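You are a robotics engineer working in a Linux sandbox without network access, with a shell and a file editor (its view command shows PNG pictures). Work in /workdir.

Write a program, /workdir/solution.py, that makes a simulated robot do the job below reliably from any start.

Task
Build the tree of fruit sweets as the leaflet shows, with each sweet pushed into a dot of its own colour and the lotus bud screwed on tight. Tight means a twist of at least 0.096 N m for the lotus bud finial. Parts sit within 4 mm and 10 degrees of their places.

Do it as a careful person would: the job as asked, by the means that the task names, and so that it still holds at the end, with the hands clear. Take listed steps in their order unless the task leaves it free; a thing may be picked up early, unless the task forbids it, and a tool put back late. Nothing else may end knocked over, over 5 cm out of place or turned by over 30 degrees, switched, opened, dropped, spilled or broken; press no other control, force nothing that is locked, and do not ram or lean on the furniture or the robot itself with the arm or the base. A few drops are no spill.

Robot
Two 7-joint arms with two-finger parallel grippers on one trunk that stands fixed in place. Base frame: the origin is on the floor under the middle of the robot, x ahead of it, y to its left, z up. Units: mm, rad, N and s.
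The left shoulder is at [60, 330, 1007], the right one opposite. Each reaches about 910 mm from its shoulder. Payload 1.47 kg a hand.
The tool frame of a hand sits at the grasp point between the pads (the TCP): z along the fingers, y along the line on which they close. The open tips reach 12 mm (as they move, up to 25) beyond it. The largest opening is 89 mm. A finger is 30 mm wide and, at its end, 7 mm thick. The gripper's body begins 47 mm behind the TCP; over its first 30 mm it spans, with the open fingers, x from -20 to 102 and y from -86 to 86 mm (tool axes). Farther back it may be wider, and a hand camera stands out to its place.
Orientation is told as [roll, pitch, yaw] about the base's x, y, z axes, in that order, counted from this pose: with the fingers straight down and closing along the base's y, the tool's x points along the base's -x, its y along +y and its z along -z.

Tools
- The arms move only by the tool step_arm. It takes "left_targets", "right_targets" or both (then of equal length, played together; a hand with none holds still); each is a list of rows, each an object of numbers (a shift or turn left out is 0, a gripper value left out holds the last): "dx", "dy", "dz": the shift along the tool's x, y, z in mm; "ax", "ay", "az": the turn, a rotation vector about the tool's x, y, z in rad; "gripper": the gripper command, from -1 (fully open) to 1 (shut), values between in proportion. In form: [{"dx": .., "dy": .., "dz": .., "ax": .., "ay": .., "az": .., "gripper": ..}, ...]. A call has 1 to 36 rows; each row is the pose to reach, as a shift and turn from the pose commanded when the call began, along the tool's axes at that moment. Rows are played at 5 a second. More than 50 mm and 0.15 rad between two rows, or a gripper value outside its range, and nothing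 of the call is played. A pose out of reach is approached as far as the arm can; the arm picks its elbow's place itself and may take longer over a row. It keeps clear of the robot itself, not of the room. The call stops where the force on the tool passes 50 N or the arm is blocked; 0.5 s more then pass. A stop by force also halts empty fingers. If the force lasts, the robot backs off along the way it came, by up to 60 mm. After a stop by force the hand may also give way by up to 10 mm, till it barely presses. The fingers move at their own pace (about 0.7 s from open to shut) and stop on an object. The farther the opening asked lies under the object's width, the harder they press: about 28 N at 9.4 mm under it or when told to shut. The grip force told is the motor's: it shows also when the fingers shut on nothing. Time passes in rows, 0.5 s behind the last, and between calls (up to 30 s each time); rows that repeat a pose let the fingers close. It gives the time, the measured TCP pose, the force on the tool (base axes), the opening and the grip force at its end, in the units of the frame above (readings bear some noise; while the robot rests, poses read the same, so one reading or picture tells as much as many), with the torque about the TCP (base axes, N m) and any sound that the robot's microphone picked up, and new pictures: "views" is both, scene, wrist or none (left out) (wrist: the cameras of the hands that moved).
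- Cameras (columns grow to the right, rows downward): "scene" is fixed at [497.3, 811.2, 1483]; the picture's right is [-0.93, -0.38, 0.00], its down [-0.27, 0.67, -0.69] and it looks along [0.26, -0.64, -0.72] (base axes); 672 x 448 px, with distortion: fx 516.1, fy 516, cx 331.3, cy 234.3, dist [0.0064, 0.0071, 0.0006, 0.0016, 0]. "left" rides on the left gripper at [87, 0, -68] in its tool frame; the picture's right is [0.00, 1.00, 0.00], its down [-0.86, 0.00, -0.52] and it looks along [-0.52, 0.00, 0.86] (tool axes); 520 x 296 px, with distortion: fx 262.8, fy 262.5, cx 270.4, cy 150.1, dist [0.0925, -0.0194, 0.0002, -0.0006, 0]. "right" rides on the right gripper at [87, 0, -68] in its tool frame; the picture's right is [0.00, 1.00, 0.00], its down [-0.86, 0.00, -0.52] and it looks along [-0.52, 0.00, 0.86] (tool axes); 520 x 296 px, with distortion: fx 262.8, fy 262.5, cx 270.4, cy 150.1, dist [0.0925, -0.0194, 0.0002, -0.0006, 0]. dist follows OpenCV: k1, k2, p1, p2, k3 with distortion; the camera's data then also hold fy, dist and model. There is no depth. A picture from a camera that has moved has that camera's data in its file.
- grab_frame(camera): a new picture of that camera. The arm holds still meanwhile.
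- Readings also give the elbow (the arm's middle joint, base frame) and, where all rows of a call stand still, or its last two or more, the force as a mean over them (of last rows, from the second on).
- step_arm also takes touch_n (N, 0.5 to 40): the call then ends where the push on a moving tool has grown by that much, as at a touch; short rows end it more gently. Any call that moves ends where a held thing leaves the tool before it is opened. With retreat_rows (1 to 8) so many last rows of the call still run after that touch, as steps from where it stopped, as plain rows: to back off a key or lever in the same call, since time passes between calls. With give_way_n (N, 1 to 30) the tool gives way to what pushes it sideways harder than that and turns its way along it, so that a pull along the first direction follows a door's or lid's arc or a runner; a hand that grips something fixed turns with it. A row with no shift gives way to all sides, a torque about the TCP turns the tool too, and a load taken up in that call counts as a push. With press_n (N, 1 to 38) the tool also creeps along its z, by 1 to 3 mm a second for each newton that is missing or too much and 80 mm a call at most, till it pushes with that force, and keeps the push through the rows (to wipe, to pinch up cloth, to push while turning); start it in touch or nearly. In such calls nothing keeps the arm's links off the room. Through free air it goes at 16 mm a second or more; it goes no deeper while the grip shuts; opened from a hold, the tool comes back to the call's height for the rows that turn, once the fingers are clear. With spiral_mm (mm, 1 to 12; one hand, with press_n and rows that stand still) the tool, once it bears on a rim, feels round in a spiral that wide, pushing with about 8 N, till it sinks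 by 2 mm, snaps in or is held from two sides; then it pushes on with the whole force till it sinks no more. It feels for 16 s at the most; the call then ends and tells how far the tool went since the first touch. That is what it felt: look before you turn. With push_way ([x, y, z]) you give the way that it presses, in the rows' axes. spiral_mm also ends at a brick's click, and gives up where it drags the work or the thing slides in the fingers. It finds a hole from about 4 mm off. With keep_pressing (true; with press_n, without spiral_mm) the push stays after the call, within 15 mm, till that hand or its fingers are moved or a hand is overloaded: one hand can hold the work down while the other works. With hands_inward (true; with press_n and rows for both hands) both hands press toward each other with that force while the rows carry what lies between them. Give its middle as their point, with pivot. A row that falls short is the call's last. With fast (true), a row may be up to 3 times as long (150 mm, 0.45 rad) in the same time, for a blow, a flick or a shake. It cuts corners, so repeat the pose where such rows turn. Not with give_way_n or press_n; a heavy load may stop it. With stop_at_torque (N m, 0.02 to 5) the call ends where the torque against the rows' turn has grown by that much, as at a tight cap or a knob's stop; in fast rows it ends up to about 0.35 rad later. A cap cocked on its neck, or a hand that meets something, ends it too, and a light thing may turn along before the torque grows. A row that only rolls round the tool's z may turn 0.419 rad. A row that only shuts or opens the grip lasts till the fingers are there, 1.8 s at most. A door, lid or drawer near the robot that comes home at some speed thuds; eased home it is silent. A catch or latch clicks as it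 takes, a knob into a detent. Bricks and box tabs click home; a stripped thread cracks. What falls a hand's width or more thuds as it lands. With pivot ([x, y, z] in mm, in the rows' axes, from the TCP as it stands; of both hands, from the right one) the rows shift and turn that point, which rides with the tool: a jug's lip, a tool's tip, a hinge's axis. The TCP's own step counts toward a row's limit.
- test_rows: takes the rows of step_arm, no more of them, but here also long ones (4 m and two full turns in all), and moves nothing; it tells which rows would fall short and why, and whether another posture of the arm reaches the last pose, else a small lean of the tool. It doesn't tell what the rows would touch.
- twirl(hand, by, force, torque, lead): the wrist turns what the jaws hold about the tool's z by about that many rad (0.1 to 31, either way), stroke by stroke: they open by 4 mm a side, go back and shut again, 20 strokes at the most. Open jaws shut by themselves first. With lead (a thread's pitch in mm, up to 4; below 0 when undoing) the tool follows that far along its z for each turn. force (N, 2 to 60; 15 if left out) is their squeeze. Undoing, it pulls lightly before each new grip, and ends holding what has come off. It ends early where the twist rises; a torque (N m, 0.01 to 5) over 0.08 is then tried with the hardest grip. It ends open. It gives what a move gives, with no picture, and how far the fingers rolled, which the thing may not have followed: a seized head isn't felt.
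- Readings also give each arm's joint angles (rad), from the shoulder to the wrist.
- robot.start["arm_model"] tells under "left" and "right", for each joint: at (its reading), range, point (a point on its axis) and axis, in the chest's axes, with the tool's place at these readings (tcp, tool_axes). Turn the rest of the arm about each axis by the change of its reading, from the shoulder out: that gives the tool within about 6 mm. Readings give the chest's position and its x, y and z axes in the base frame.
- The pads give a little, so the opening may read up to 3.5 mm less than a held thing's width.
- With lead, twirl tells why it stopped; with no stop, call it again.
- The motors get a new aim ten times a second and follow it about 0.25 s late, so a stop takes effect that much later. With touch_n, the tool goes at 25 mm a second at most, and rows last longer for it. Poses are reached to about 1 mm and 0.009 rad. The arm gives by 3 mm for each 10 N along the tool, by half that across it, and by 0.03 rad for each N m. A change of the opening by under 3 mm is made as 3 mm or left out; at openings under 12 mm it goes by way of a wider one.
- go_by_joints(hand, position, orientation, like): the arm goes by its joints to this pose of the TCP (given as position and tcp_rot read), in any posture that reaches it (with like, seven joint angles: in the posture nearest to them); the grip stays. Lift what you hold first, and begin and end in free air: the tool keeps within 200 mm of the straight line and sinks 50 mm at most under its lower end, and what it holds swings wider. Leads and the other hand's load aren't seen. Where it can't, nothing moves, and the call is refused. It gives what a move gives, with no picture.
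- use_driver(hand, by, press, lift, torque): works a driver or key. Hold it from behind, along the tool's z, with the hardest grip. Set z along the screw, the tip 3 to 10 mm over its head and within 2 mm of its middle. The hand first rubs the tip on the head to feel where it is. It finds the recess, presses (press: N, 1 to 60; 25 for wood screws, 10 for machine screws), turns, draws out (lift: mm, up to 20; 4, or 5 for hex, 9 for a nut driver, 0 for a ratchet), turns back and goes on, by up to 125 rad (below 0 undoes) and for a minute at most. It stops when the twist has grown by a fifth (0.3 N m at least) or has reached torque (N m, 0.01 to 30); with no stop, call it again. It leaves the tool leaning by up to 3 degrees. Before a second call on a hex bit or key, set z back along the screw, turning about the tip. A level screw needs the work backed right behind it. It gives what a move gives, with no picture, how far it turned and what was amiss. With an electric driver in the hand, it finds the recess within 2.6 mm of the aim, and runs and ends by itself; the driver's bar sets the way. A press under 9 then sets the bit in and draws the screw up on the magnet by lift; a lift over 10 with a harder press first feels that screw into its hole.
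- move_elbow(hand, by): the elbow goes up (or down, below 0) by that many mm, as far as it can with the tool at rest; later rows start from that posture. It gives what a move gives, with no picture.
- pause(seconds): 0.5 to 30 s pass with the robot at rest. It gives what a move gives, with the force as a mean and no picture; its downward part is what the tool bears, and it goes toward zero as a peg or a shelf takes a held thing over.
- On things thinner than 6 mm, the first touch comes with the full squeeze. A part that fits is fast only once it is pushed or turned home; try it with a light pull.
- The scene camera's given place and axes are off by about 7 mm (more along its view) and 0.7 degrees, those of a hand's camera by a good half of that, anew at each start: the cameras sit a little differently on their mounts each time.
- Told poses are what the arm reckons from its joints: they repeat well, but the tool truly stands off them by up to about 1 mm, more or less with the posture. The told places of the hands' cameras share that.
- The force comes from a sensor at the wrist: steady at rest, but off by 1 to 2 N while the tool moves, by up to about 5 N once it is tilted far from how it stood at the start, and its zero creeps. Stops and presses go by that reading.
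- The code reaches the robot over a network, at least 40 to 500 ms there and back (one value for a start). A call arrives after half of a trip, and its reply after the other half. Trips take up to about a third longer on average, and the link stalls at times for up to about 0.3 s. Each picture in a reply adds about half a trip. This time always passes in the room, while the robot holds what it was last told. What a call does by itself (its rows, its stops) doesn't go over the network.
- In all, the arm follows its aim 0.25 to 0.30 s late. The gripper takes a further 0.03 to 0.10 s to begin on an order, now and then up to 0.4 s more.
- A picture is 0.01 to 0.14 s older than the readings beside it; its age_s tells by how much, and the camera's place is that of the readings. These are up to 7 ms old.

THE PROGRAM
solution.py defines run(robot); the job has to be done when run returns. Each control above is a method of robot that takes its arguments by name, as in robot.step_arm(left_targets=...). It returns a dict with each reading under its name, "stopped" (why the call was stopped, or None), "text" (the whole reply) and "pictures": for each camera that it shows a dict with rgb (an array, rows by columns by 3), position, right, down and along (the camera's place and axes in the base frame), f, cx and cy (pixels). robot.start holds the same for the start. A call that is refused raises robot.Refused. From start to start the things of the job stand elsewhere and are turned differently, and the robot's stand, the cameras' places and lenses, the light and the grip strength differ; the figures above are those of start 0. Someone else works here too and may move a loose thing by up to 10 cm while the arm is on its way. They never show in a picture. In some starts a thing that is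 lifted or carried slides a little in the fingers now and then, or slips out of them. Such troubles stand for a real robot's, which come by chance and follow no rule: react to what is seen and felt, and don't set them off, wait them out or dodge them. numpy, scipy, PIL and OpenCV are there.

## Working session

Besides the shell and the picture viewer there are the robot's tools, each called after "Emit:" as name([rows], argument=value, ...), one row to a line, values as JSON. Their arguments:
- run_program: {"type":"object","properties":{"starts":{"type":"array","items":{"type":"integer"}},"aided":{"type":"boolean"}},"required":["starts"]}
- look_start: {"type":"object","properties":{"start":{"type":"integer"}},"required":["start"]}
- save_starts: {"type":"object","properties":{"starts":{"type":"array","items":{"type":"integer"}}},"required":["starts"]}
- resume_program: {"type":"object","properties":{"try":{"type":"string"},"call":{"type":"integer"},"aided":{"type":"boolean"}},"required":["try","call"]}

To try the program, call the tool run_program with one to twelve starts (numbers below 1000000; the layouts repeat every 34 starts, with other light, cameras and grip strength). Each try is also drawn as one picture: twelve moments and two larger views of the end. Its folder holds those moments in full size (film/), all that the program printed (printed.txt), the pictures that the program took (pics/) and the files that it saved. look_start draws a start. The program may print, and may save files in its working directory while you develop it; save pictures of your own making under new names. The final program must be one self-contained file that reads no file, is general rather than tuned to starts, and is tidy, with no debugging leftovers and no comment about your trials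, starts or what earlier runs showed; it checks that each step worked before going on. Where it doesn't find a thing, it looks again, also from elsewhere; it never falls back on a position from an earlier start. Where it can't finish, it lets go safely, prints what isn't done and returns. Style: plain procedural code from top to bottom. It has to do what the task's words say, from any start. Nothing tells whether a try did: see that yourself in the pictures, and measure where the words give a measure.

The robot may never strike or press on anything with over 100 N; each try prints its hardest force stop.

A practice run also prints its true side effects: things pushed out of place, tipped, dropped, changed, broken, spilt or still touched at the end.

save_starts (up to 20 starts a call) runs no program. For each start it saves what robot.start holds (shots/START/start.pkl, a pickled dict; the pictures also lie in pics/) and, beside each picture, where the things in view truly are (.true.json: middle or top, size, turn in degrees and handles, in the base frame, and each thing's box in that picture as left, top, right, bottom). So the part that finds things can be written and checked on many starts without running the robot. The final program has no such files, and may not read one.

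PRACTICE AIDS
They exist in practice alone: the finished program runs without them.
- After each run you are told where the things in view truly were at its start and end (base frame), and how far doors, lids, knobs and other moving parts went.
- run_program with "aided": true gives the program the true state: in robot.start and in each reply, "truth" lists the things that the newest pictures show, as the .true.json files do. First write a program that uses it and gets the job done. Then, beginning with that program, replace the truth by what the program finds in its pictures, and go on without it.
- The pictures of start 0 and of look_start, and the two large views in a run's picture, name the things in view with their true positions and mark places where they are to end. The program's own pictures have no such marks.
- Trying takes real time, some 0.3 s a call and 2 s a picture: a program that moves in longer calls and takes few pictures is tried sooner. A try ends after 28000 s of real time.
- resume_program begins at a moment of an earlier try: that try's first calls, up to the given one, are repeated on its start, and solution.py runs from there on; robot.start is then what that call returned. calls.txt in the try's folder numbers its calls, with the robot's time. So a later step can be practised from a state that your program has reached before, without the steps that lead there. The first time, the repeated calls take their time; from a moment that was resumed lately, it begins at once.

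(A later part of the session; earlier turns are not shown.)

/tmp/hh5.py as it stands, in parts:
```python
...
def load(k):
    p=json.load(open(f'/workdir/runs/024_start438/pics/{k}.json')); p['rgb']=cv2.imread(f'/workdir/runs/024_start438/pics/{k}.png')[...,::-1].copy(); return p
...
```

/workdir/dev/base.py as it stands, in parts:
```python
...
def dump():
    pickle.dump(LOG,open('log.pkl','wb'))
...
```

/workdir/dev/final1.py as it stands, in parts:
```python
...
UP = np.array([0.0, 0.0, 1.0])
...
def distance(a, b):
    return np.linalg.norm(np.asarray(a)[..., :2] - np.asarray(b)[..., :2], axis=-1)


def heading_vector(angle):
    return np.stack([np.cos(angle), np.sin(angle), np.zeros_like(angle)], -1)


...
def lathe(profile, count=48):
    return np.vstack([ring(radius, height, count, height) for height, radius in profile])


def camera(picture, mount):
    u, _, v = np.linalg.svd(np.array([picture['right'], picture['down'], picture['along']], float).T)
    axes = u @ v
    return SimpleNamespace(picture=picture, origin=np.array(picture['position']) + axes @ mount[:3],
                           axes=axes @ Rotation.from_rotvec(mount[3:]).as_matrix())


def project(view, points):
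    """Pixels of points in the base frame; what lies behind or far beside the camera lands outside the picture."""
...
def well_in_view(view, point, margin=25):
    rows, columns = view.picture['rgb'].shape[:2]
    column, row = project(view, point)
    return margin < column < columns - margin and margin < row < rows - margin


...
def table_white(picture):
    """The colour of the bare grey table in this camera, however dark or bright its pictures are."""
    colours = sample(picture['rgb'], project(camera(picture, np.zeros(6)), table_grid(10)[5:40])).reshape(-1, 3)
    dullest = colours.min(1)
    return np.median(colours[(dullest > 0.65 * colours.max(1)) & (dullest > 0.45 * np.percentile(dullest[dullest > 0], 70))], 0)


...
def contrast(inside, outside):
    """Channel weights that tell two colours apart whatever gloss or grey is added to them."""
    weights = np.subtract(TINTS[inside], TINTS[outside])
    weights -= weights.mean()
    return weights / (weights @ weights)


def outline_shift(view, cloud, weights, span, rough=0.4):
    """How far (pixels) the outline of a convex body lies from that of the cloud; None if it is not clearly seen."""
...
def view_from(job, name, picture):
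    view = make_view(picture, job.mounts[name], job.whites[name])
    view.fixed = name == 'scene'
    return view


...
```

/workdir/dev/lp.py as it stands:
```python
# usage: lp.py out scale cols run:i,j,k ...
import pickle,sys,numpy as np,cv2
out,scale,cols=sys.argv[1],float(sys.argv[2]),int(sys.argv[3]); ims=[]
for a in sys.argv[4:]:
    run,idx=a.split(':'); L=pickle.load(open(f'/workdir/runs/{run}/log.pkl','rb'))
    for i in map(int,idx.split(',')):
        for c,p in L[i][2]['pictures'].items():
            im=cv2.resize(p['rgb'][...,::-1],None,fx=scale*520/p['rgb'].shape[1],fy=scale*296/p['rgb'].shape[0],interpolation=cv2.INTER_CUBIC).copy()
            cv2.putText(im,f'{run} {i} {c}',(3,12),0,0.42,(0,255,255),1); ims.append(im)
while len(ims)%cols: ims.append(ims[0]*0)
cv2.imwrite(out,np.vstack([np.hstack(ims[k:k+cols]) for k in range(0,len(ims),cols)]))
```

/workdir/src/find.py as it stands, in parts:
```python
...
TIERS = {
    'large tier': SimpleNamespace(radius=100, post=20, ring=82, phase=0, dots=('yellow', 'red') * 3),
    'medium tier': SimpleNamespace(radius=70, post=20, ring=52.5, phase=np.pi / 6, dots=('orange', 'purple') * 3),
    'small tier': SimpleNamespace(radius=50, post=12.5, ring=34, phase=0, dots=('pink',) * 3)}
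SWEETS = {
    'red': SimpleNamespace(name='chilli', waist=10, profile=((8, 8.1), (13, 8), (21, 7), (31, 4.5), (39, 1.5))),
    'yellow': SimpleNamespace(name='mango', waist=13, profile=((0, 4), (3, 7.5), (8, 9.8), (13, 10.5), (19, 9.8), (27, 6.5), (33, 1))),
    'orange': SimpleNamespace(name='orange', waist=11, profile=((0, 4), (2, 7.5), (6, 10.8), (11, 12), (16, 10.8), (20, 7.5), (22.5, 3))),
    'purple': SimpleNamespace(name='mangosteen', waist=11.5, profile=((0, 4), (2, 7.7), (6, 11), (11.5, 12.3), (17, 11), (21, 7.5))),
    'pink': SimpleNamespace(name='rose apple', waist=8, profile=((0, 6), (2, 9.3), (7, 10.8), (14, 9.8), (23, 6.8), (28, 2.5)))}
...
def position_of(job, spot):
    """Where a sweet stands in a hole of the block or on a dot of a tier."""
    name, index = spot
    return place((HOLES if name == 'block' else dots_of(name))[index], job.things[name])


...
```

View /workdir/v/a.png

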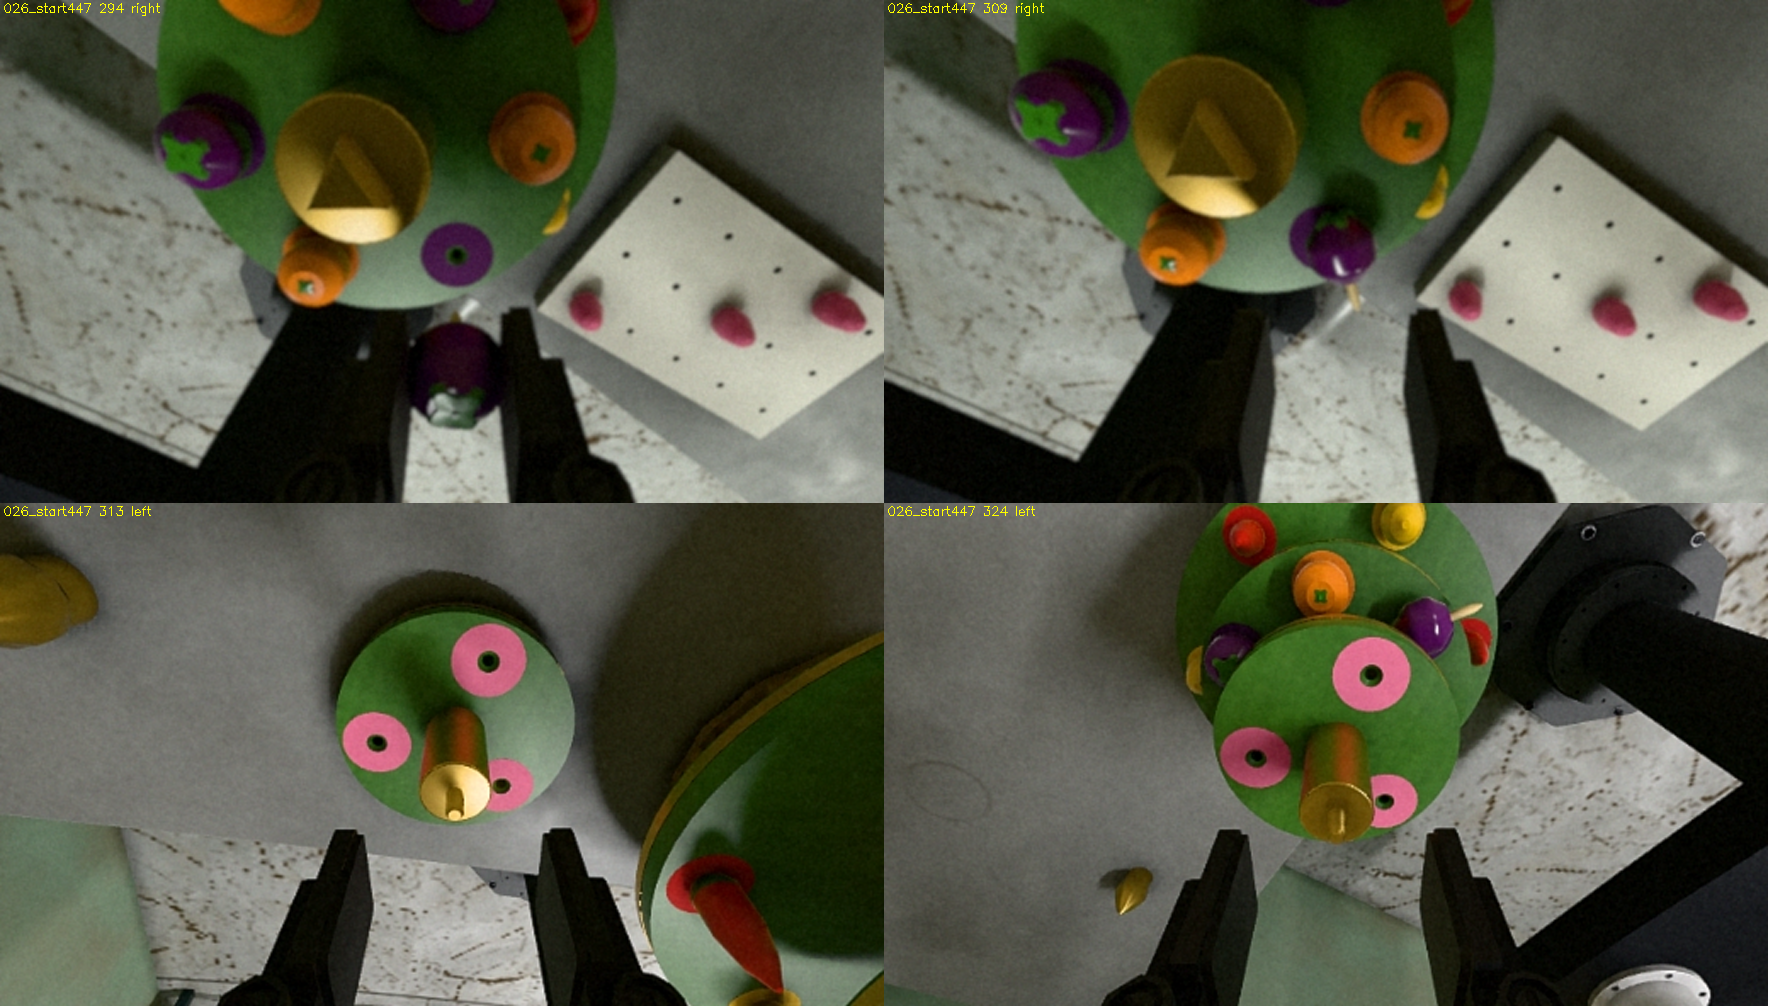

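```bash
cd /workdir && sed -n 553,642p runs/026_start451/dev.txt | cut -c1-200 | grep -v "^  #[0-9]* [0-9.]* [lr] " ; echo; sed -n 404,497p runs/026_start452/dev.txt | cut -c1-230 | grep -v "measured_in\|= True\|= False" | grep -v "^  #[0-9]* [0-9.]* [lr] .* w 88"
```

```text
> plant ('small tier', 1) real 2347
  #367 look left
> measured_in small tier real 2393
  = True [579.3 183.3 892. ] -18.6 err [0.3 0.3] 0.4 foot 892.0
INJECT pink 18.2
  = planted False pink
> recover real 2422
> find_fallen pink real 2422
  #374 look left
> measured_in small tier real 2433
  = True [579.8 183.2 892. ] -18.6 err [0.8 0.2] 0.4 foot 892.0
  #376 look left
  #378 look left
  #380 look left
> fit_loose pink real 2458
  = fit pink 0.26 near [594. 218. 918.] foot [585.8 219.3 907. ] way 0 lean 0 cpu 1.8
  #383 look left
  #385 look left
  #387 look left
  #389 look left
> fit_loose pink real 2510
  = fit pink 0.23 near [576. 170. 858.] foot [566.1 190.6 720. ] way 0 lean 0 cpu 1.7
  #391 look left
  #393 look left
  #395 look left
> fit_loose pink real 2543
  = fit pink 0.36 near [564. 194. 903.] foot [580.  215.5 907. ] way 0 lean 0 cpu 1.5
  #397 look left
> measured_in small tier real 2551
  = True [578.9 183.5 892. ] -18.5 err [-0.1  0.5] 0.5 foot 892.0
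  #398 look scene
  #400 look left
  #402 look left
  #404 look left
  #406 look left
  #408 look left
> fit_loose pink real 2594
  = fit pink 0.34 near [564. 200. 858.] foot [582.2 217.  907. ] way 0 lean 0 cpu 1.7
  #410 look left
> measured_in block real 2605
  = True [603.2 -81.3 720. ] 355.8 err None
  #414 look right
> measured_in block real 2624
  = True [602.1 -78.7 720. ] 355.3 err None
  #418 look left
  #420 look left [rose apple sweet [579.0, 217.0, 920.0] yaw -57.0 tilt 110 foot 898.0]
  #422 look left
  #424 look left
  #426 look left [rose apple sweet [579.0, 217.0, 920.0] yaw -57.0 tilt 110 foot 898.0]
  #428 look left
  = recovered pink

  #259 look scene
  #261 look left
  #263 look left
  #265 look left
  #267 look left
  #269 look left
> fit_loose orange real 1510
  = fit orange 0.43 near [624.  74. 858.] foot [634.8  72.3 866.3] way 83 lean 134 cpu 1.9
> locate medium tier real 1512
  #271 look left
  located medium tier [601.5 121.4 832.    0.7]
> plan_fallen orange real 1525
  = plan cost 7.6 cpu 1.0 left pick 98 tilt -0 put 6 tilt -0 bite 10.0 hold [ 0.   0.  14.9] open 36 to None [712. 232. 721.]
  #272 553.5 l 20 [635.6  80.8 934.3] [  0.    0.1 -82.2] F [0.1, -0.3, -0.6] T 0.0 w 35.6 0.0  
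  #273 554.7 l 3 [635.2  80.4 911. ] [  0.    0.1 -82.2] F [-0.3, -0.2, -0.4] T 0.0 w 35.6 0.1  
  #274 557.1 l 9 [636.4  79.6 873.4] [  0.    0.1 -82.2] F [-0.4, -0.3, -0.4] T 0.0 w 35.6 0.1 touch 
  #275 558.3 l 1 [636.4  79.7 873.5] [  0.    0.1 -82.2] F [-0.2, -0.3, -0.2] T 0.01 w 22.0 23.5  
> set_down real 1557
  #276 559.8 l 4 [635.9  79.8 893.6] [  0.    0.1 -82.2] F [-0.3, -0.2, -0.4] T 0.0 w 22.0 24.4  
  #277 565.2 l 23 [711.8 232.  933.8] [   0.1   -0.1 -173.8] F [0.0, -0.2, -0.8] T -0.01 w 22.0 24.3  
  #278 567.0 l 6 [711.8 232.5 805.8] [   0.1    0.  -174.3] F [-0.3, -0.2, -0.2] T 0.0 w 22.0 24.4  
  #279 571.2 l 23 [711.8 232.6 760.3] [   0.1    0.  -174.3] F [-0.2, -0.4, 0.0] T 0.0 w 22.0 24.4 touch stopped in row 18 (left hand): the force on the tool changed by as much as was asked; the 
  #280 572.3 l 1 [711.8 232.6 760.2] [   0.1   -0.1 -174.3] F [-0.3, -0.3, -0.1] T 0.0 w 35.6 0.2  
  #281 573.9 l 4 [711.9 232.5 819.9] [   0.1   -0.1 -174.3] F [-0.5, -0.4, -0.2] T 0.01 w 35.6 0.1  
> find_fallen orange real 1619
  #283 look left
  #285 look left
  #287 look left
  #290 look left
> fit_loose orange real 1660
  = fit orange 0.40 near [720. 230. 731.] foot [717.6 231.7 739.3] way 178 lean 134 cpu 2.1
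  #293 look left
  #296 look left
  #297 look scene
  #299 look left
  #301 look left
  #304 look left
> fit_loose orange real 1744
  = fit orange 0.34 near [744. 212. 731.] foot [718.6 230.1 739.3] way -180 lean 134 cpu 1.9
  #306 look left
  #308 look left
  #310 look left
  #314 look right
  #318 look left
  #320 look left
  #322 look left
  #324 look left
  #326 look left
  #328 look left
!  the orange has fallen out of sight
  #329 678.5 l 14 [ 661.9 -106.3  833.7] [  0.   13.9 143.8] F [0.1, 0.1, -0.1] T -0.01 w 35.6 0.1  
```

```bash
cd /workdir && python dev/lp.py v/a.png 1.2 3 026_start451:376,378,380,420,422,428 026_start452:265,267,269,285,287,290; grep -n "#28[3-9]\|#290" runs/026_start452/dev.txt | cut -c1-200; grep -n "#26[5-9]\|#271" runs/026_start452/dev.txt | cut -c1-200
```

```text
440:  #283 look left
441:  #284 578.0 l 2 [691.5 233.8 894.2] [ -0.1  25.7 171.5] F [0.0, -0.1, 0.2] T 0.0 w 88.8 0.0  
442:  #285 look left
443:  #286 582.6 l 19 [723.8 239.4 844.7] [   0.     5.8 -114.2] F [-0.4, -0.3, -0.2] T 0.0 w 88.8 0.1  
444:  #287 look left
445:  #288 588.0 l 23 [721.6 220.6 949.4] [ -0.1   5.7 104.1] F [-0.1, -0.2, 0.4] T -0.01 w 88.8 0.2  
446:  #289 589.7 l 5 [721.3 219.9 863.2] [-0.1  5.7 97.1] F [-0.3, -0.2, -0.7] T 0.01 w 88.8 0.0  
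447:  #290 look left
412:  #265 look left
413:  #266 537.4 l 12 [630.7  82.5 972.2] [   0.2    5.7 -130.1] F [-0.5, -0.2, -0.6] T -0.01 w 88.8 0.1  
414:  #267 look left
415:  #268 542.4 l 21 [622.7  63.5 971. ] [-0.1  5.9 81. ] F [-0.2, -0.1, -0.3] T 0.01 w 88.8 0.0  
416:  #269 look left
421:  #271 look left
```

View /workdir/v/a.png

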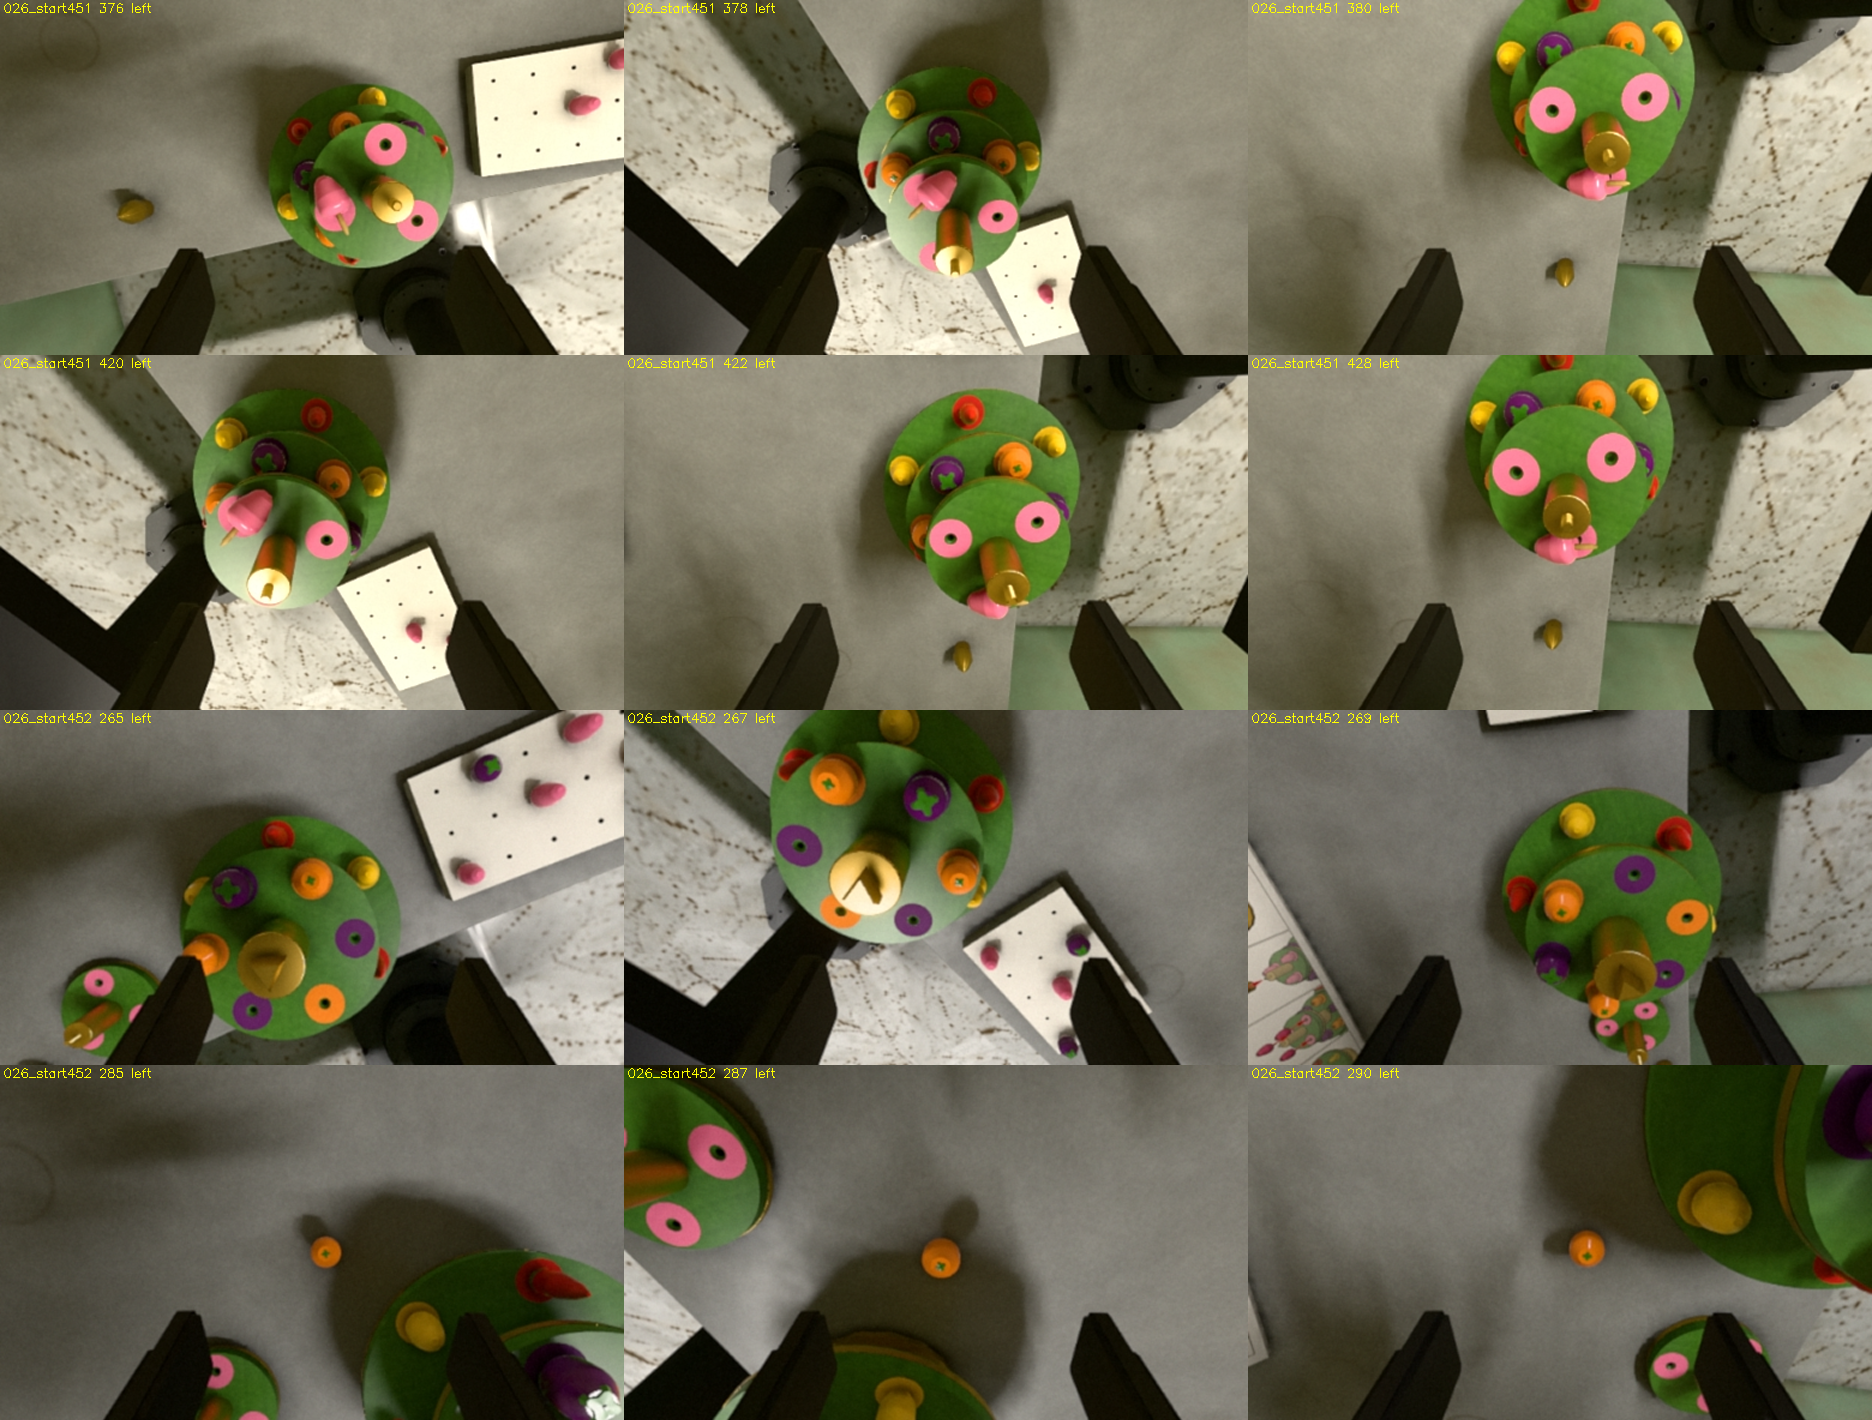

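```bash
cd /workdir && ls runs | sed 's/_start.*//' | uniq -c | tail -12; cat dev/t13.py | head -60; nproc; free -g | head -2; du -sh runs
```

```text
      4 010
     12 011
     12 012
      4 013
      1 014
     12 015
     12 016
     12 017
     12 023
     12 024
      8 025
      8 026
import pickle,sys; sys.path[:0]=['src']
from job import *
D=pickle.load(open('/tmp/ds1.pkl','rb')); R={}
for d in D:
    job=SimpleNamespace(**d['st']); v=view_from(job,d['cam'],d['pic']); p=position_of(job,d['dot'])
    e=v.origin-p; ang=np.degrees(np.arctan2(np.hypot(*e[:2]),e[2]))
    m=v.masks[d['colour']]
    a=sample(m,project(v,p+np.vstack([ring(r,count=12) for r in (1,2.5,4)]))[None]).mean()
    R.setdefault((d['colour'],d['lab'][:2]),[]).append((round(float(a),2),int(ang),int(d['d']),d['run'],d['k']))
for k in sorted(R):
    s=sorted(R[k]); print(k,len(s),[x[:3] for x in (s[:12] if k[1]=='in' else s[-10:])])
2
               total        used        free      shared  buff/cache   available
Mem:               3           0           3           0           0           3
5.4G	runs
```

```bash
cd /workdir && cat dev/ds1.py; cat dev/ds2.py | head -50; ls -la /tmp/*.pkl; ls runs/*/log.pkl | sed 's/_start.*//' | uniq -c
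```

```text
# dataset of hand views of dots on the tree's top tier, labelled from the truth
import pickle,sys,glob; sys.path[:0]=['src']
from job import *
OFF={'red':12.5,'yellow':9.5,'orange':4.5,'purple':5.5,'pink':7}
D=[]
for f in sorted(glob.glob('runs/01[135]_*/log.pkl')):
    L=pickle.load(open(f,'rb')); run=f.split('/')[1]
    for k,(n,kw,r,st) in enumerate(L):
        if n!='grab_frame' or kw['camera']=='scene' or not st or len(st['tree'])<2 or st.get('holding') : continue
        job=SimpleNamespace(**st); cam=kw['camera']; top=job.tree[-1]
        if top not in job.things or not r.get('truth'): continue
        T=r['truth']; tt=[t for t in T if top.split()[0] in t['name']]
        if not tt or distance(tt[0]['centre'],job.things[top])>2.5: continue
        v=camera(r['pictures'][cam],job.mounts[cam]); hand=L[k-1][2].get(cam+'_position')
        if hand is None: continue
        for i,c in enumerate(TIERS[top].dots):
            p=position_of(job,(top,i))
            if not well_in_view(v,p,30) or distance(hand,p)>75: continue
            S=[t for t in T if 'sweet' in t['name'] and np.linalg.norm(np.array(t['centre'])-p-OFF[c]*UP)<30]
            if any(np.linalg.norm(np.array(t['centre'])-p-OFF[c]*UP)<4 and t['tilt']<10 for t in S): lab='in'
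            elif S: lab='near'
            elif len(T)<16 or (top,i) not in job.sweets: lab='empty' if len(T)<16 else 'empty?'
            else: lab='in'
            D.append(dict(run=run,k=k,dot=(top,i),colour=c,lab=lab,st=st,cam=cam,pic=r['pictures'][cam],d=float(distance(hand,p)),h=hand[2]-p[2]))
pickle.dump(D,open('/tmp/ds1.pkl','wb'))
import collections; print(collections.Counter((d['colour'],d['lab']) for d in D))
import pickle,sys,glob; sys.path[:0]=['src']
from job import *
D=[]
for f in sorted(glob.glob('runs/0*/fits.pkl')):
    run=f.split('/')[1]; L=pickle.load(open(f.replace('fits','log'),'rb'))
    for n,kind,near in pickle.load(open(f,'rb')):
        ks=[k for k in range(n,0,-1) if L[k][0]=='grab_frame'][:3][::-1]; st=L[n][3]
        nm=SWEETS[kind].name if kind in SWEETS else kind.split()[0]
        T=[t for k in ks for t in L[k][2].get('truth') or [] if (t['name'].startswith(nm+' ') or nm in ('bud',) and 'bud' in t['name'])]
        job=SimpleNamespace(**st); known=[position_of(job,s) for s in job.sweets]
        T=[t for t in T if not(t['tilt']<8 and any(distance(t['centre'],p)<5 and -3<t['centre'][2]-p[2]<16 for p in known))]
        t=min(T,key=lambda t:np.linalg.norm(np.array(t['centre'])-near),default=None)
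        if t and np.linalg.norm(np.array(t['centre'])-near)>(170 if kind in TIERS else 70): t=None
        D.append(dict(run=run,n=n,kind=kind,near=near,st=st,pics=[(L[k][1]['camera'],L[k][2]['pictures'][L[k][1]['camera']]) for k in ks],truth=t))
pickle.dump(D,open('/tmp/ds2.pkl','wb'))
for i,d in enumerate(D): t=d['truth']; print(i,d['run'][4:],d['n'],d['kind'],d['near'].round(),t and (t['centre'],t['yaw'],t['tilt'],t['foot_top_z']))
-rw-r--r-- 1 agent agent 168869598 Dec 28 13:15 /tmp/ds1.pkl
-rw-r--r-- 1 agent agent 248553601 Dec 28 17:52 /tmp/ds2.pkl
-rw-r--r-- 1 agent agent       664 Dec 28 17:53 /tmp/fit3.pkl
-rw-r--r-- 1 agent agent 435061631 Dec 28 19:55 /tmp/hh.pkl
-rw-r--r-- 1 agent agent    366478 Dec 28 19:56 /tmp/hh3.pkl
      1 runs/004
      1 runs/005
      1 runs/006
      1 runs/007
      1 runs/008
      1 runs/009
      4 runs/010
     12 runs/011
     12 runs/012
      4 runs/013
      1 runs/014
     12 runs/015
     12 runs/016
     12 runs/017
     12 runs/023
      8 runs/025
      8 runs/026
```

```bash
cd /workdir && cat > dev/sst.py <<'E'
# how many probes did each sweet's settle take
import glob,re,collections
C=collections.Counter()
for f in sorted(glob.glob('runs/0[12]*/dev.txt')):
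    if f<'runs/015': continue
    L=open(f).read().split('\n'); start=None
    for i,l in enumerate(L):
        if l.startswith('> settle'): start=i
        if l.startswith('  = settle') and start is not None:
            w=l.split(); kind=w[3]
            n=sum('touch' in x for x in L[start:i])
            rec=False
            for j in range(start,0,-1):
                if L[j].startswith('> recover'): rec=True;break
                if L[j].startswith('  = recovered') or L[j].startswith('! '): break
            if kind in('red','yellow','orange','purple','pink'):
                C[(rec,w[4],min(n,6),w[2])]+=1
                if n>1 and not rec: print(f,i,l,n)
for k in sorted(C): print(k,C[k])
E
python dev/sst.py
```

```text
runs/015_start0/dev.txt 466   = settle True purple left tilt 5 4
runs/015_start3/dev.txt 282   = settle True yellow left tilt 5 5
runs/016_start102/dev.txt 179   = settle True yellow left tilt 0 3
runs/016_start105/dev.txt 543   = settle True pink right tilt 9 39
runs/016_start106/dev.txt 442   = settle True purple right tilt 0 5
runs/017_start112/dev.txt 133   = settle True red right tilt 18 5
runs/017_start113/dev.txt 391   = settle True purple right tilt 0 2
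runs/017_start114/dev.txt 194   = settle True red left tilt 18 5
runs/017_start114/dev.txt 821   = settle False pink right tilt 5 69
runs/017_start116/dev.txt 180   = settle True red right tilt 5 5
runs/017_start116/dev.txt 314   = settle True orange left tilt 5 2
runs/017_start117/dev.txt 189   = settle True yellow left tilt 0 5
runs/017_start118/dev.txt 694   = settle False pink left tilt 0 67
runs/017_start119/dev.txt 144   = settle True red left tilt 18 5
runs/017_start121/dev.txt 180   = settle True yellow left tilt 0 5
runs/017_start121/dev.txt 771   = settle False pink left tilt 14 69
runs/017_start122/dev.txt 443   = settle True orange left tilt 14 2
runs/023_start321/dev.txt 496   = settle True pink right tilt 9 2
runs/023_start325/dev.txt 363   = settle True purple right tilt 0 2
runs/023_start329/dev.txt 378   = settle True purple right tilt 5 3
runs/025_start343/dev.txt 380   = settle True purple right tilt 5 2
runs/025_start446/dev.txt 523   = settle True purple right tilt 0 2
runs/026_start447/dev.txt 478   = settle True purple right tilt 5 4
runs/026_start450/dev.txt 416   = settle True purple right tilt 5 4
(False, 'left', 1, 'False') 6
(False, 'left', 1, 'True') 381
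(False, 'left', 2, 'True') 2
(False, 'left', 3, 'True') 1
(False, 'left', 4, 'True') 1
(False, 'left', 5, 'True') 5
(False, 'left', 6, 'False') 2
(False, 'right', 1, 'False') 2
(False, 'right', 1, 'True') 250
(False, 'right', 2, 'True') 5
(False, 'right', 3, 'True') 1
(False, 'right', 4, 'True') 2
(False, 'right', 5, 'True') 3
(False, 'right', 6, 'False') 1
(False, 'right', 6, 'True') 1
(True, 'left', 1, 'False') 1
(True, 'left', 1, 'True') 8
(True, 'left', 3, 'True') 1
(True, 'right', 1, 'True') 4
(True, 'right', 2, 'True') 1
(True, 'right', 6, 'False') 3
(True, 'right', 6, 'True') 1
```

```bash
cd /workdir && cat > dev/pk.py <<'E'
# error of the sweet to be picked: by the block's fit and by its own sighting
import pickle,sys,glob; sys.path[:0]=['src']
from job import *
R=[]
for f in sorted(glob.glob('runs/02[356]_*/log.pkl')):
    L=pickle.load(open(f,'rb')); run=f.split('/')[1]
    for k,(n,kw,r,st) in enumerate(L[:-6]):
        if n!='grab_frame' or kw['camera']=='scene' or not st or st.get('holding') or not r.get('truth'): continue
        h=L[k+4][3]['holding']
        if not(h and h.kind in SWEETS and hasattr(h,'hole')) or any(L[j][0]=='grab_frame' for j in range(k+1,k+5)): continue
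        job=SimpleNamespace(**L[k+1][3]); cam=kw['camera']; v=view_from(job,cam,r['pictures'][cam]); hole=h.hole
        p=position_of(job,hole); t=min(r['truth'],key=lambda t:distance(t['centre'],p))
        if distance(t['centre'],p)>8: continue
        tr=np.array(t['centre'][:2],float)
        s=outline_shift(v,lathe(SWEETS[h.kind].profile)+p,contrast(h.kind,'grey'),2.5,0.5)
        own=np.full(2,np.nan)
        if s is not None:
            J=np.array([project(v,p+d)-project(v,p) for d in np.eye(3)[:2]]).T; own=p[:2]+np.linalg.solve(J,s)-tr
        hv=heading_vector(h.pick)[:2]; hw=heading_vector(h.pick+np.pi/2)[:2]
        R.append((run,k,cam,h.kind,hole[1],sum(s[0]=='block' for s in job.sweets),(p[:2]-tr)@hv,own@hv,(p[:2]-tr)@hw,own@hw))
    del L
pickle.dump(R,open('/tmp/pk.pkl','wb'))
import collections
G=collections.defaultdict(list)
for r in R: G[r[2],r[3],r[4]].append(r[6:])
for k in sorted(G):
    a=np.array(G[k]); print(k,len(a),'nan',np.isnan(a[:,1]).sum(),'mean',np.nanmean(a,0).round(2),'sd',np.nanstd(a,0).round(2),'max',np.nanmax(abs(a),0).round(1))
a=np.array([r[6:] for r in R]); print('rms',np.sqrt(np.nanmean(a**2,0)))
E
time python dev/pk.py
```

```text
('left', 'orange', 9) 25 nan 0 mean [-0.32  0.04  0.11  0.26] sd [0.83 0.91 0.62 0.64] max [1.9 1.6 1.5 1.7]
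('left', 'orange', 14) 23 nan 0 mean [0.18 0.13 0.27 0.5 ] sd [0.71 0.76 0.91 0.85] max [1.6 1.8 2.6 2.6]
('left', 'pink', 4) 3 nan 0 mean [-0.1  -0.1   0.4   0.39] sd [0.63 0.63 1.14 1.14] max [0.8 0.8 1.8 1.8]
('left', 'pink', 7) 3 nan 0 mean [0.44 0.63 0.84 0.81] sd [0.14 0.12 0.7  0.7 ] max [0.6 0.8 1.7 1.7]
('left', 'purple', 0) 5 nan 0 mean [ 0.24 -1.67  0.29  0.11] sd [0.91 1.34 0.95 0.79] max [1.4 3.5 1.6 1.3]
('left', 'purple', 2) 25 nan 1 mean [-0.38 -2.55  0.16  0.19] sd [0.63 0.7  0.66 0.7 ] max [1.5 3.7 1.7 1.9]
('left', 'purple', 13) 21 nan 0 mean [-0.28 -1.82  0.28  0.33] sd [0.53 0.71 0.84 0.82] max [1.2 3.2 1.9 2. ]
('left', 'red', 6) 18 nan 0 mean [0.51 1.58 0.38 0.33] sd [0.64 0.67 0.96 0.91] max [2.  3.2 2.4 2.3]
('left', 'red', 12) 7 nan 0 mean [ 0.89  1.61  0.16 -0.17] sd [0.67 0.78 0.64 0.78] max [1.5 2.2 0.8 1.2]
('left', 'yellow', 1) 10 nan 0 mean [-0.79 -0.44  0.64  0.53] sd [0.41 0.89 0.85 0.91] max [1.5 1.9 2.  2.1]
('left', 'yellow', 3) 25 nan 0 mean [-0.32  0.06  0.08  0.05] sd [0.95 1.15 0.68 0.66] max [2.3 2.2 1.6 1.5]
('left', 'yellow', 8) 13 nan 0 mean [0.29 0.43 0.26 0.26] sd [0.47 0.74 0.76 0.74] max [1.1 1.4 1.4 1.3]
('right', 'orange', 5) 25 nan 0 mean [-0.19 -0.61 -0.13 -0.17] sd [0.64 0.88 0.61 0.63] max [1.6 2.2 1.2 1.2]
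('right', 'orange', 14) 2 nan 0 mean [ 0.72  0.14 -1.37 -1.14] sd [1.01 0.46 0.42 0.16] max [1.7 0.6 1.8 1.3]
('right', 'pink', 11) 6 nan 0 mean [ 0.15  0.15 -0.02 -0.02] sd [0.46 0.46 0.78 0.78] max [1.  1.  1.2 1.2]
('right', 'purple', 0) 20 nan 8 mean [-0.7  -2.17  0.27  0.09] sd [1.03 1.19 0.87 0.71] max [3.1 3.7 1.9 1.2]
('right', 'purple', 13) 4 nan 1 mean [-0.27 -2.12 -0.42 -0.11] sd [0.22 0.17 0.55 0.36] max [0.6 2.3 1.3 0.6]
('right', 'red', 6) 7 nan 0 mean [0.16 1.53 0.23 0.05] sd [0.52 1.4  0.55 0.67] max [1.1 3.2 0.9 0.8]
('right', 'red', 10) 25 nan 0 mean [ 0.27  1.75 -0.04 -0.14] sd [0.71 0.74 0.8  0.78] max [1.8 3.  2.1 2. ]
('right', 'red', 12) 18 nan 0 mean [-0.1   2.25 -0.05 -0.19] sd [0.63 0.72 0.88 0.89] max [1.5 4.  1.7 1.9]
('right', 'yellow', 1) 15 nan 0 mean [-0.28 -0.02  0.06  0.18] sd [0.68 0.69 0.5  0.5 ] max [1.5 1.2 0.8 0.9]
('right', 'yellow', 8) 12 nan 0 mean [-0.08 -0.14  0.05 -0.02] sd [0.65 0.66 0.94 0.93] max [1.1 1.6 1.6 1.6]
rms [0.80364011 1.61334497 0.81656853 0.80813087]
real	0m12.582s
user	0m7.580s
sys	0m1.212s
```

```bash
cd /workdir && cat > dev/pk2.py <<'E'
import pickle,sys,glob; sys.path[:0]=['src']
from job import *
R=pickle.load(open('/tmp/pk.pkl','rb')); D=[]; last=None
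for run,k,cam,kind,idx,*_ in R:
    if run!=last: L=pickle.load(open(f'runs/{run}/log.pkl','rb')); last=run
    r=L[k][2]; D.append(dict(run=run,k=k,cam=cam,kind=kind,hole=('block',idx),st=L[k+1][3],st0=L[k][3],pic=r['pictures'][cam],truth=r['truth'],pick=L[k+4][3]['holding'].pick))
pickle.dump(D,open('/tmp/pk2.pkl','wb'))
ims=[]
for kind in ('purple','red','pink'):
  for d in [d for d in D if d['kind']==kind][::(2 if kind=='pink' else 9)][:6]:
    job=SimpleNamespace(**d['st']); v=view_from(job,d['cam'],d['pic']); p=position_of(job,d['hole'])
    t=min(d['truth'],key=lambda t:distance(t['centre'],p)); p[:2]=t['centre'][:2]
    c=project(v,p+14*UP).round().astype(int); S=4
    im=cv2.warpAffine(d['pic']['rgb'][...,::-1],np.float32([[S,0,(40-c[0])*S],[0,S,(45-c[1])*S]]),(80*S,90*S),flags=cv2.INTER_CUBIC)
    h=cv2.convexHull(((project(v,lathe(SWEETS[kind].profile)+p)-c+[40,45])*S).round().astype(np.int32)); cv2.polylines(im,[h],True,(255,255,0),1); ims.append(im)
cv2.imwrite('v/a.png',np.vstack([np.hstack(ims[k:k+6]) for k in range(0,18,6)]))
E
python dev/pk2.py
```

```text
(no output)
```

View /workdir/v/a.png

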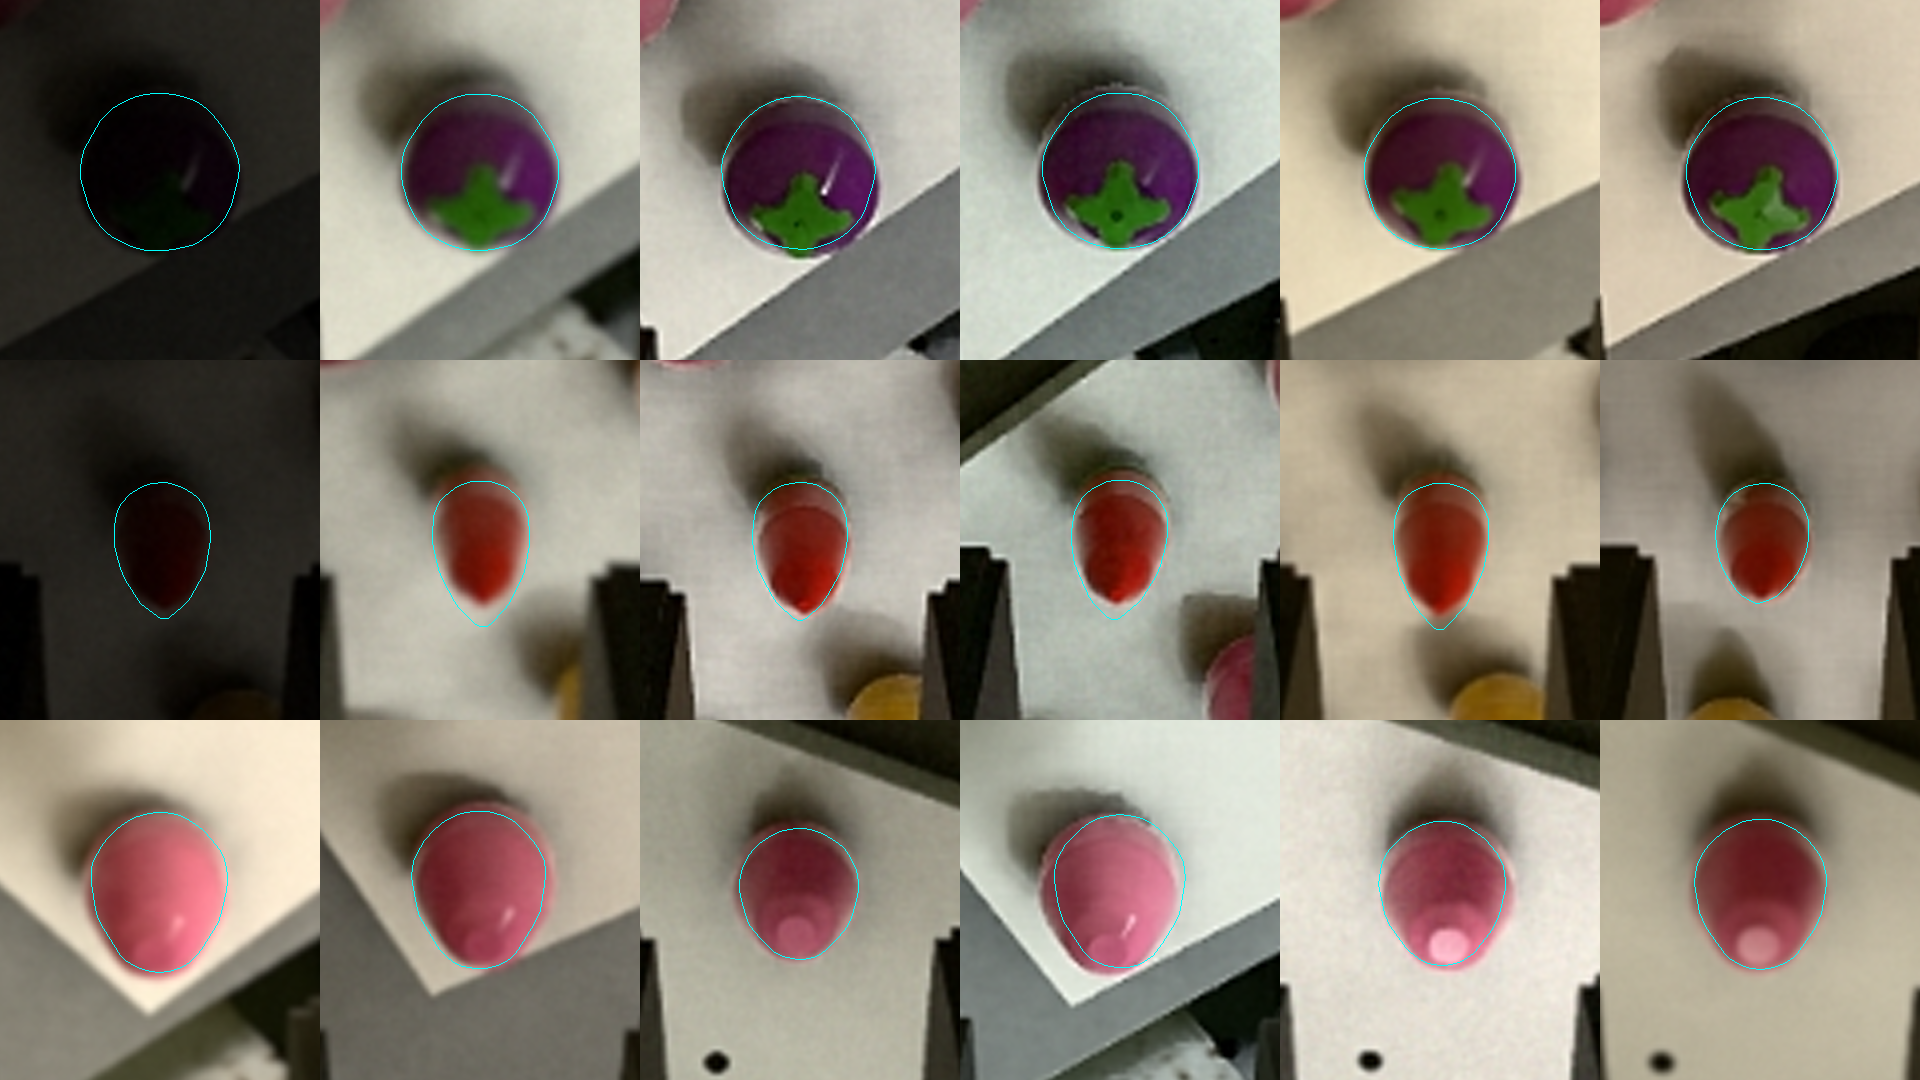

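```bash
cd /workdir && cp -r src src_old5 && cat > dev/pk3.py <<'E'
import pickle,sys,glob; sys.path[:0]=['src']
from job import *
D=pickle.load(open('/tmp/pk2.pkl','rb'))
def ev(kind,variants):
    out={n:[] for n in variants}
    for d in D:
        if d['kind']!=kind: continue
        job=SimpleNamespace(**d['st']); v=view_from(job,d['cam'],d['pic']); p=position_of(job,d['hole'])
        tr=np.array(min(d['truth'],key=lambda t:distance(t['centre'],p))['centre'][:2],float)
        J=np.array([project(v,p+e)-project(v,p) for e in np.eye(3)[:2]]).T
        for n,(prof,w) in variants.items():
            s=outline_shift(v,lathe(prof)+p,w,2.5,0.5)
            out[n].append(np.nan if s is None else (p[:2]+np.linalg.solve(J,s)-tr)@heading_vector(d['pick'])[:2])
    for n,a in out.items(): a=np.array(a); print(kind,n,len(a),'nan',np.isnan(a).sum(),'mean %.2f sd %.2f max %.1f'%(np.nanmean(a),np.nanstd(a),np.nanmax(abs(a))))
P=SWEETS['purple'].profile; c=contrast('purple','grey')
print(c)
ev('purple',{'now':(P,c),'upper':(P[3:],c),'upper2':(((14,12.2),(17,11.3),(21,8),(23,5)),c),'up3':([(h+3.3,r) for h,r in P],c),
  'dark.5':(P,c-0.17),'dark1':(P,c-0.33),'dark2':(P,c-0.66),'darkonly':(P,-np.ones(3)/3),'green':(P,np.array([0,-1,0.])),'g2':(P,np.array([0.3,-1.6,0.3]))})
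P=SWEETS['red'].profile; c=contrast('red','grey')
ev('red',{'now':(P,c),'a':(((6,8.1),(13,7.8),(21,6.5),(30,4),(36,1.2)),c),'b':(((5,7.8),(10,8.1),(19,6.8),(28,4.2),(36,1)),c),'c':([(h-2.7,r) for h,r in P],c),'d':(((5,7.5),(10,8.1),(19,6.7),(28,4),(38,0.5)),c)})
E
time python dev/pk3.py
```

```text
[ 1.50115473 -2.77136259  1.27020785]
purple now 75 nan 10 mean -2.15 sd 0.93 max 3.7
purple upper 75 nan 1 mean -1.81 sd 0.82 max 3.4
purple upper2 75 nan 0 mean -0.77 sd 0.76 max 2.4
purple up3 75 nan 2 mean -0.25 sd 0.80 max 1.7
purple dark.5 75 nan 4 mean -1.81 sd 0.84 max 3.3
purple dark1 75 nan 7 mean -1.58 sd 0.79 max 3.0
purple dark2 75 nan 8 mean -1.27 sd 0.74 max 2.7
purple darkonly 75 nan 12 mean -0.82 sd 0.79 max 2.5
purple green 75 nan 9 mean -0.99 sd 0.72 max 2.5
purple g2 75 nan 8 mean -1.23 sd 0.74 max 2.7
red now 75 nan 0 mean 1.79 sd 0.85 max 4.0
red a 75 nan 0 mean 0.06 sd 0.71 max 2.0
red b 75 nan 0 mean -0.12 sd 0.73 max 2.2
red c 75 nan 0 mean 0.16 sd 0.73 max 2.1
red d 75 nan 0 mean 0.54 sd 0.81 max 2.7
real	0m6.013s
user	0m4.974s
sys	0m0.402s
```

```bash
cd /workdir && rm -f /tmp/ds1.pkl /tmp/hh.pkl && cat > dev/ds3.py <<'E'
# close hand views of dots on the tree's top tier, labelled from the truth (pictures stay in the logs; crops are kept as full arrays only for a subset)
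import pickle,sys,glob,collections; sys.path[:0]=['src']
from job import *
OFF={'red':12.5,'yellow':9.5,'orange':4.5,'purple':5.5,'pink':7}
D=[]; rng=np.random.default_rng(0)
for f in sorted(glob.glob('runs/0[12]*/log.pkl')):
    run=f.split('/')[1]
    if run<'012': continue
    L=pickle.load(open(f,'rb'))
    for k,(n,kw,r,st) in enumerate(L):
        if n!='grab_frame' or kw['camera']=='scene' or not st or len(st['tree'])<2 or st.get('holding') : continue
        job=SimpleNamespace(**st); cam=kw['camera']; top=job.tree[-1]
        if top not in job.things or not r.get('truth'): continue
        T=r['truth']; tt=[t for t in T if top.split()[0] in t['name']]
        if not tt or distance(tt[0]['centre'],job.things[top])>3 or any('tier' in t['name'] and t['centre'][2]>tt[0]['centre'][2]+5 for t in T): continue
        v=camera(r['pictures'][cam],job.mounts[cam]); hand=L[k-1][2].get(cam+'_position')
        if hand is None: continue
        items=[]
        for i,c in enumerate(TIERS[top].dots):
            p=position_of(job,(top,i))
            if not well_in_view(v,p,30) or distance(hand,p)>90 or hand[2]-p[2]>230: continue
            S=[t for t in T if SWEETS[c].name+' ' in t['name'] and np.linalg.norm(np.array(t['centre'])-p-OFF[c]*UP)<30]
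            if any(np.linalg.norm(np.array(t['centre'])-p-OFF[c]*UP)<4.5 and t['tilt']<12 for t in S): lab='in'
            elif S: lab='near'
            elif len(T)<16: lab='empty'
            else: continue
            fresh=(top,i) not in job.sweets
            if lab=='in' and not fresh or lab=='empty' and distance(hand,p)>40: continue
            items.append(dict(dot=(top,i),colour=c,lab=lab,d=float(distance(hand,p)),h=hand[2]-p[2],t=S and S[0]))
        if items and (any(it['lab']=='near' for it in items) or run>='023' or rng.random()<0.5):
            ok,enc=cv2.imencode('.png',r['pictures'][cam]['rgb'])
            st=dict(st)
            if 'whites' not in st or not isinstance(st['whites'],dict): st['whites']={n:table_white(p) for n,p in L[0][2]['pictures'].items()}
            D.append(dict(run=run,k=k,st=st,cam=cam,pic={**r['pictures'][cam],'rgb':enc},items=items))
    del L
pickle.dump(D,open('/tmp/ds3.pkl','wb'))
print(len(D),sorted(collections.Counter((it['colour'],it['lab']) for d in D for it in d['items']).items()))
print(collections.Counter((d['run'],it['colour'],it['t']['tilt']) for d in D for it in d['items'] if it['lab']=='near'))
E
time python dev/ds3.py
```

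```text
Traceback (most recent call last):
  File "/workdir/dev/ds3.py", line 9, in <module>
    L=pickle.load(open(f,'rb'))
EOFError: Ran out of input

real	0m0.893s
user	0m0.707s
sys	0m0.056s
```

```bash
cd /workdir && sed -i "s/    if run<'012': continue/    if run<'012' or not __import__('os').path.getsize(f): continue/" dev/ds3.py && time python dev/ds3.py
```

```text
Traceback (most recent call last):
  File "/workdir/dev/ds3.py", line 9, in <module>
    L=pickle.load(open(f,'rb'))
EOFError: Ran out of input

real	0m0.694s
user	0m0.822s
sys	0m0.061s
```

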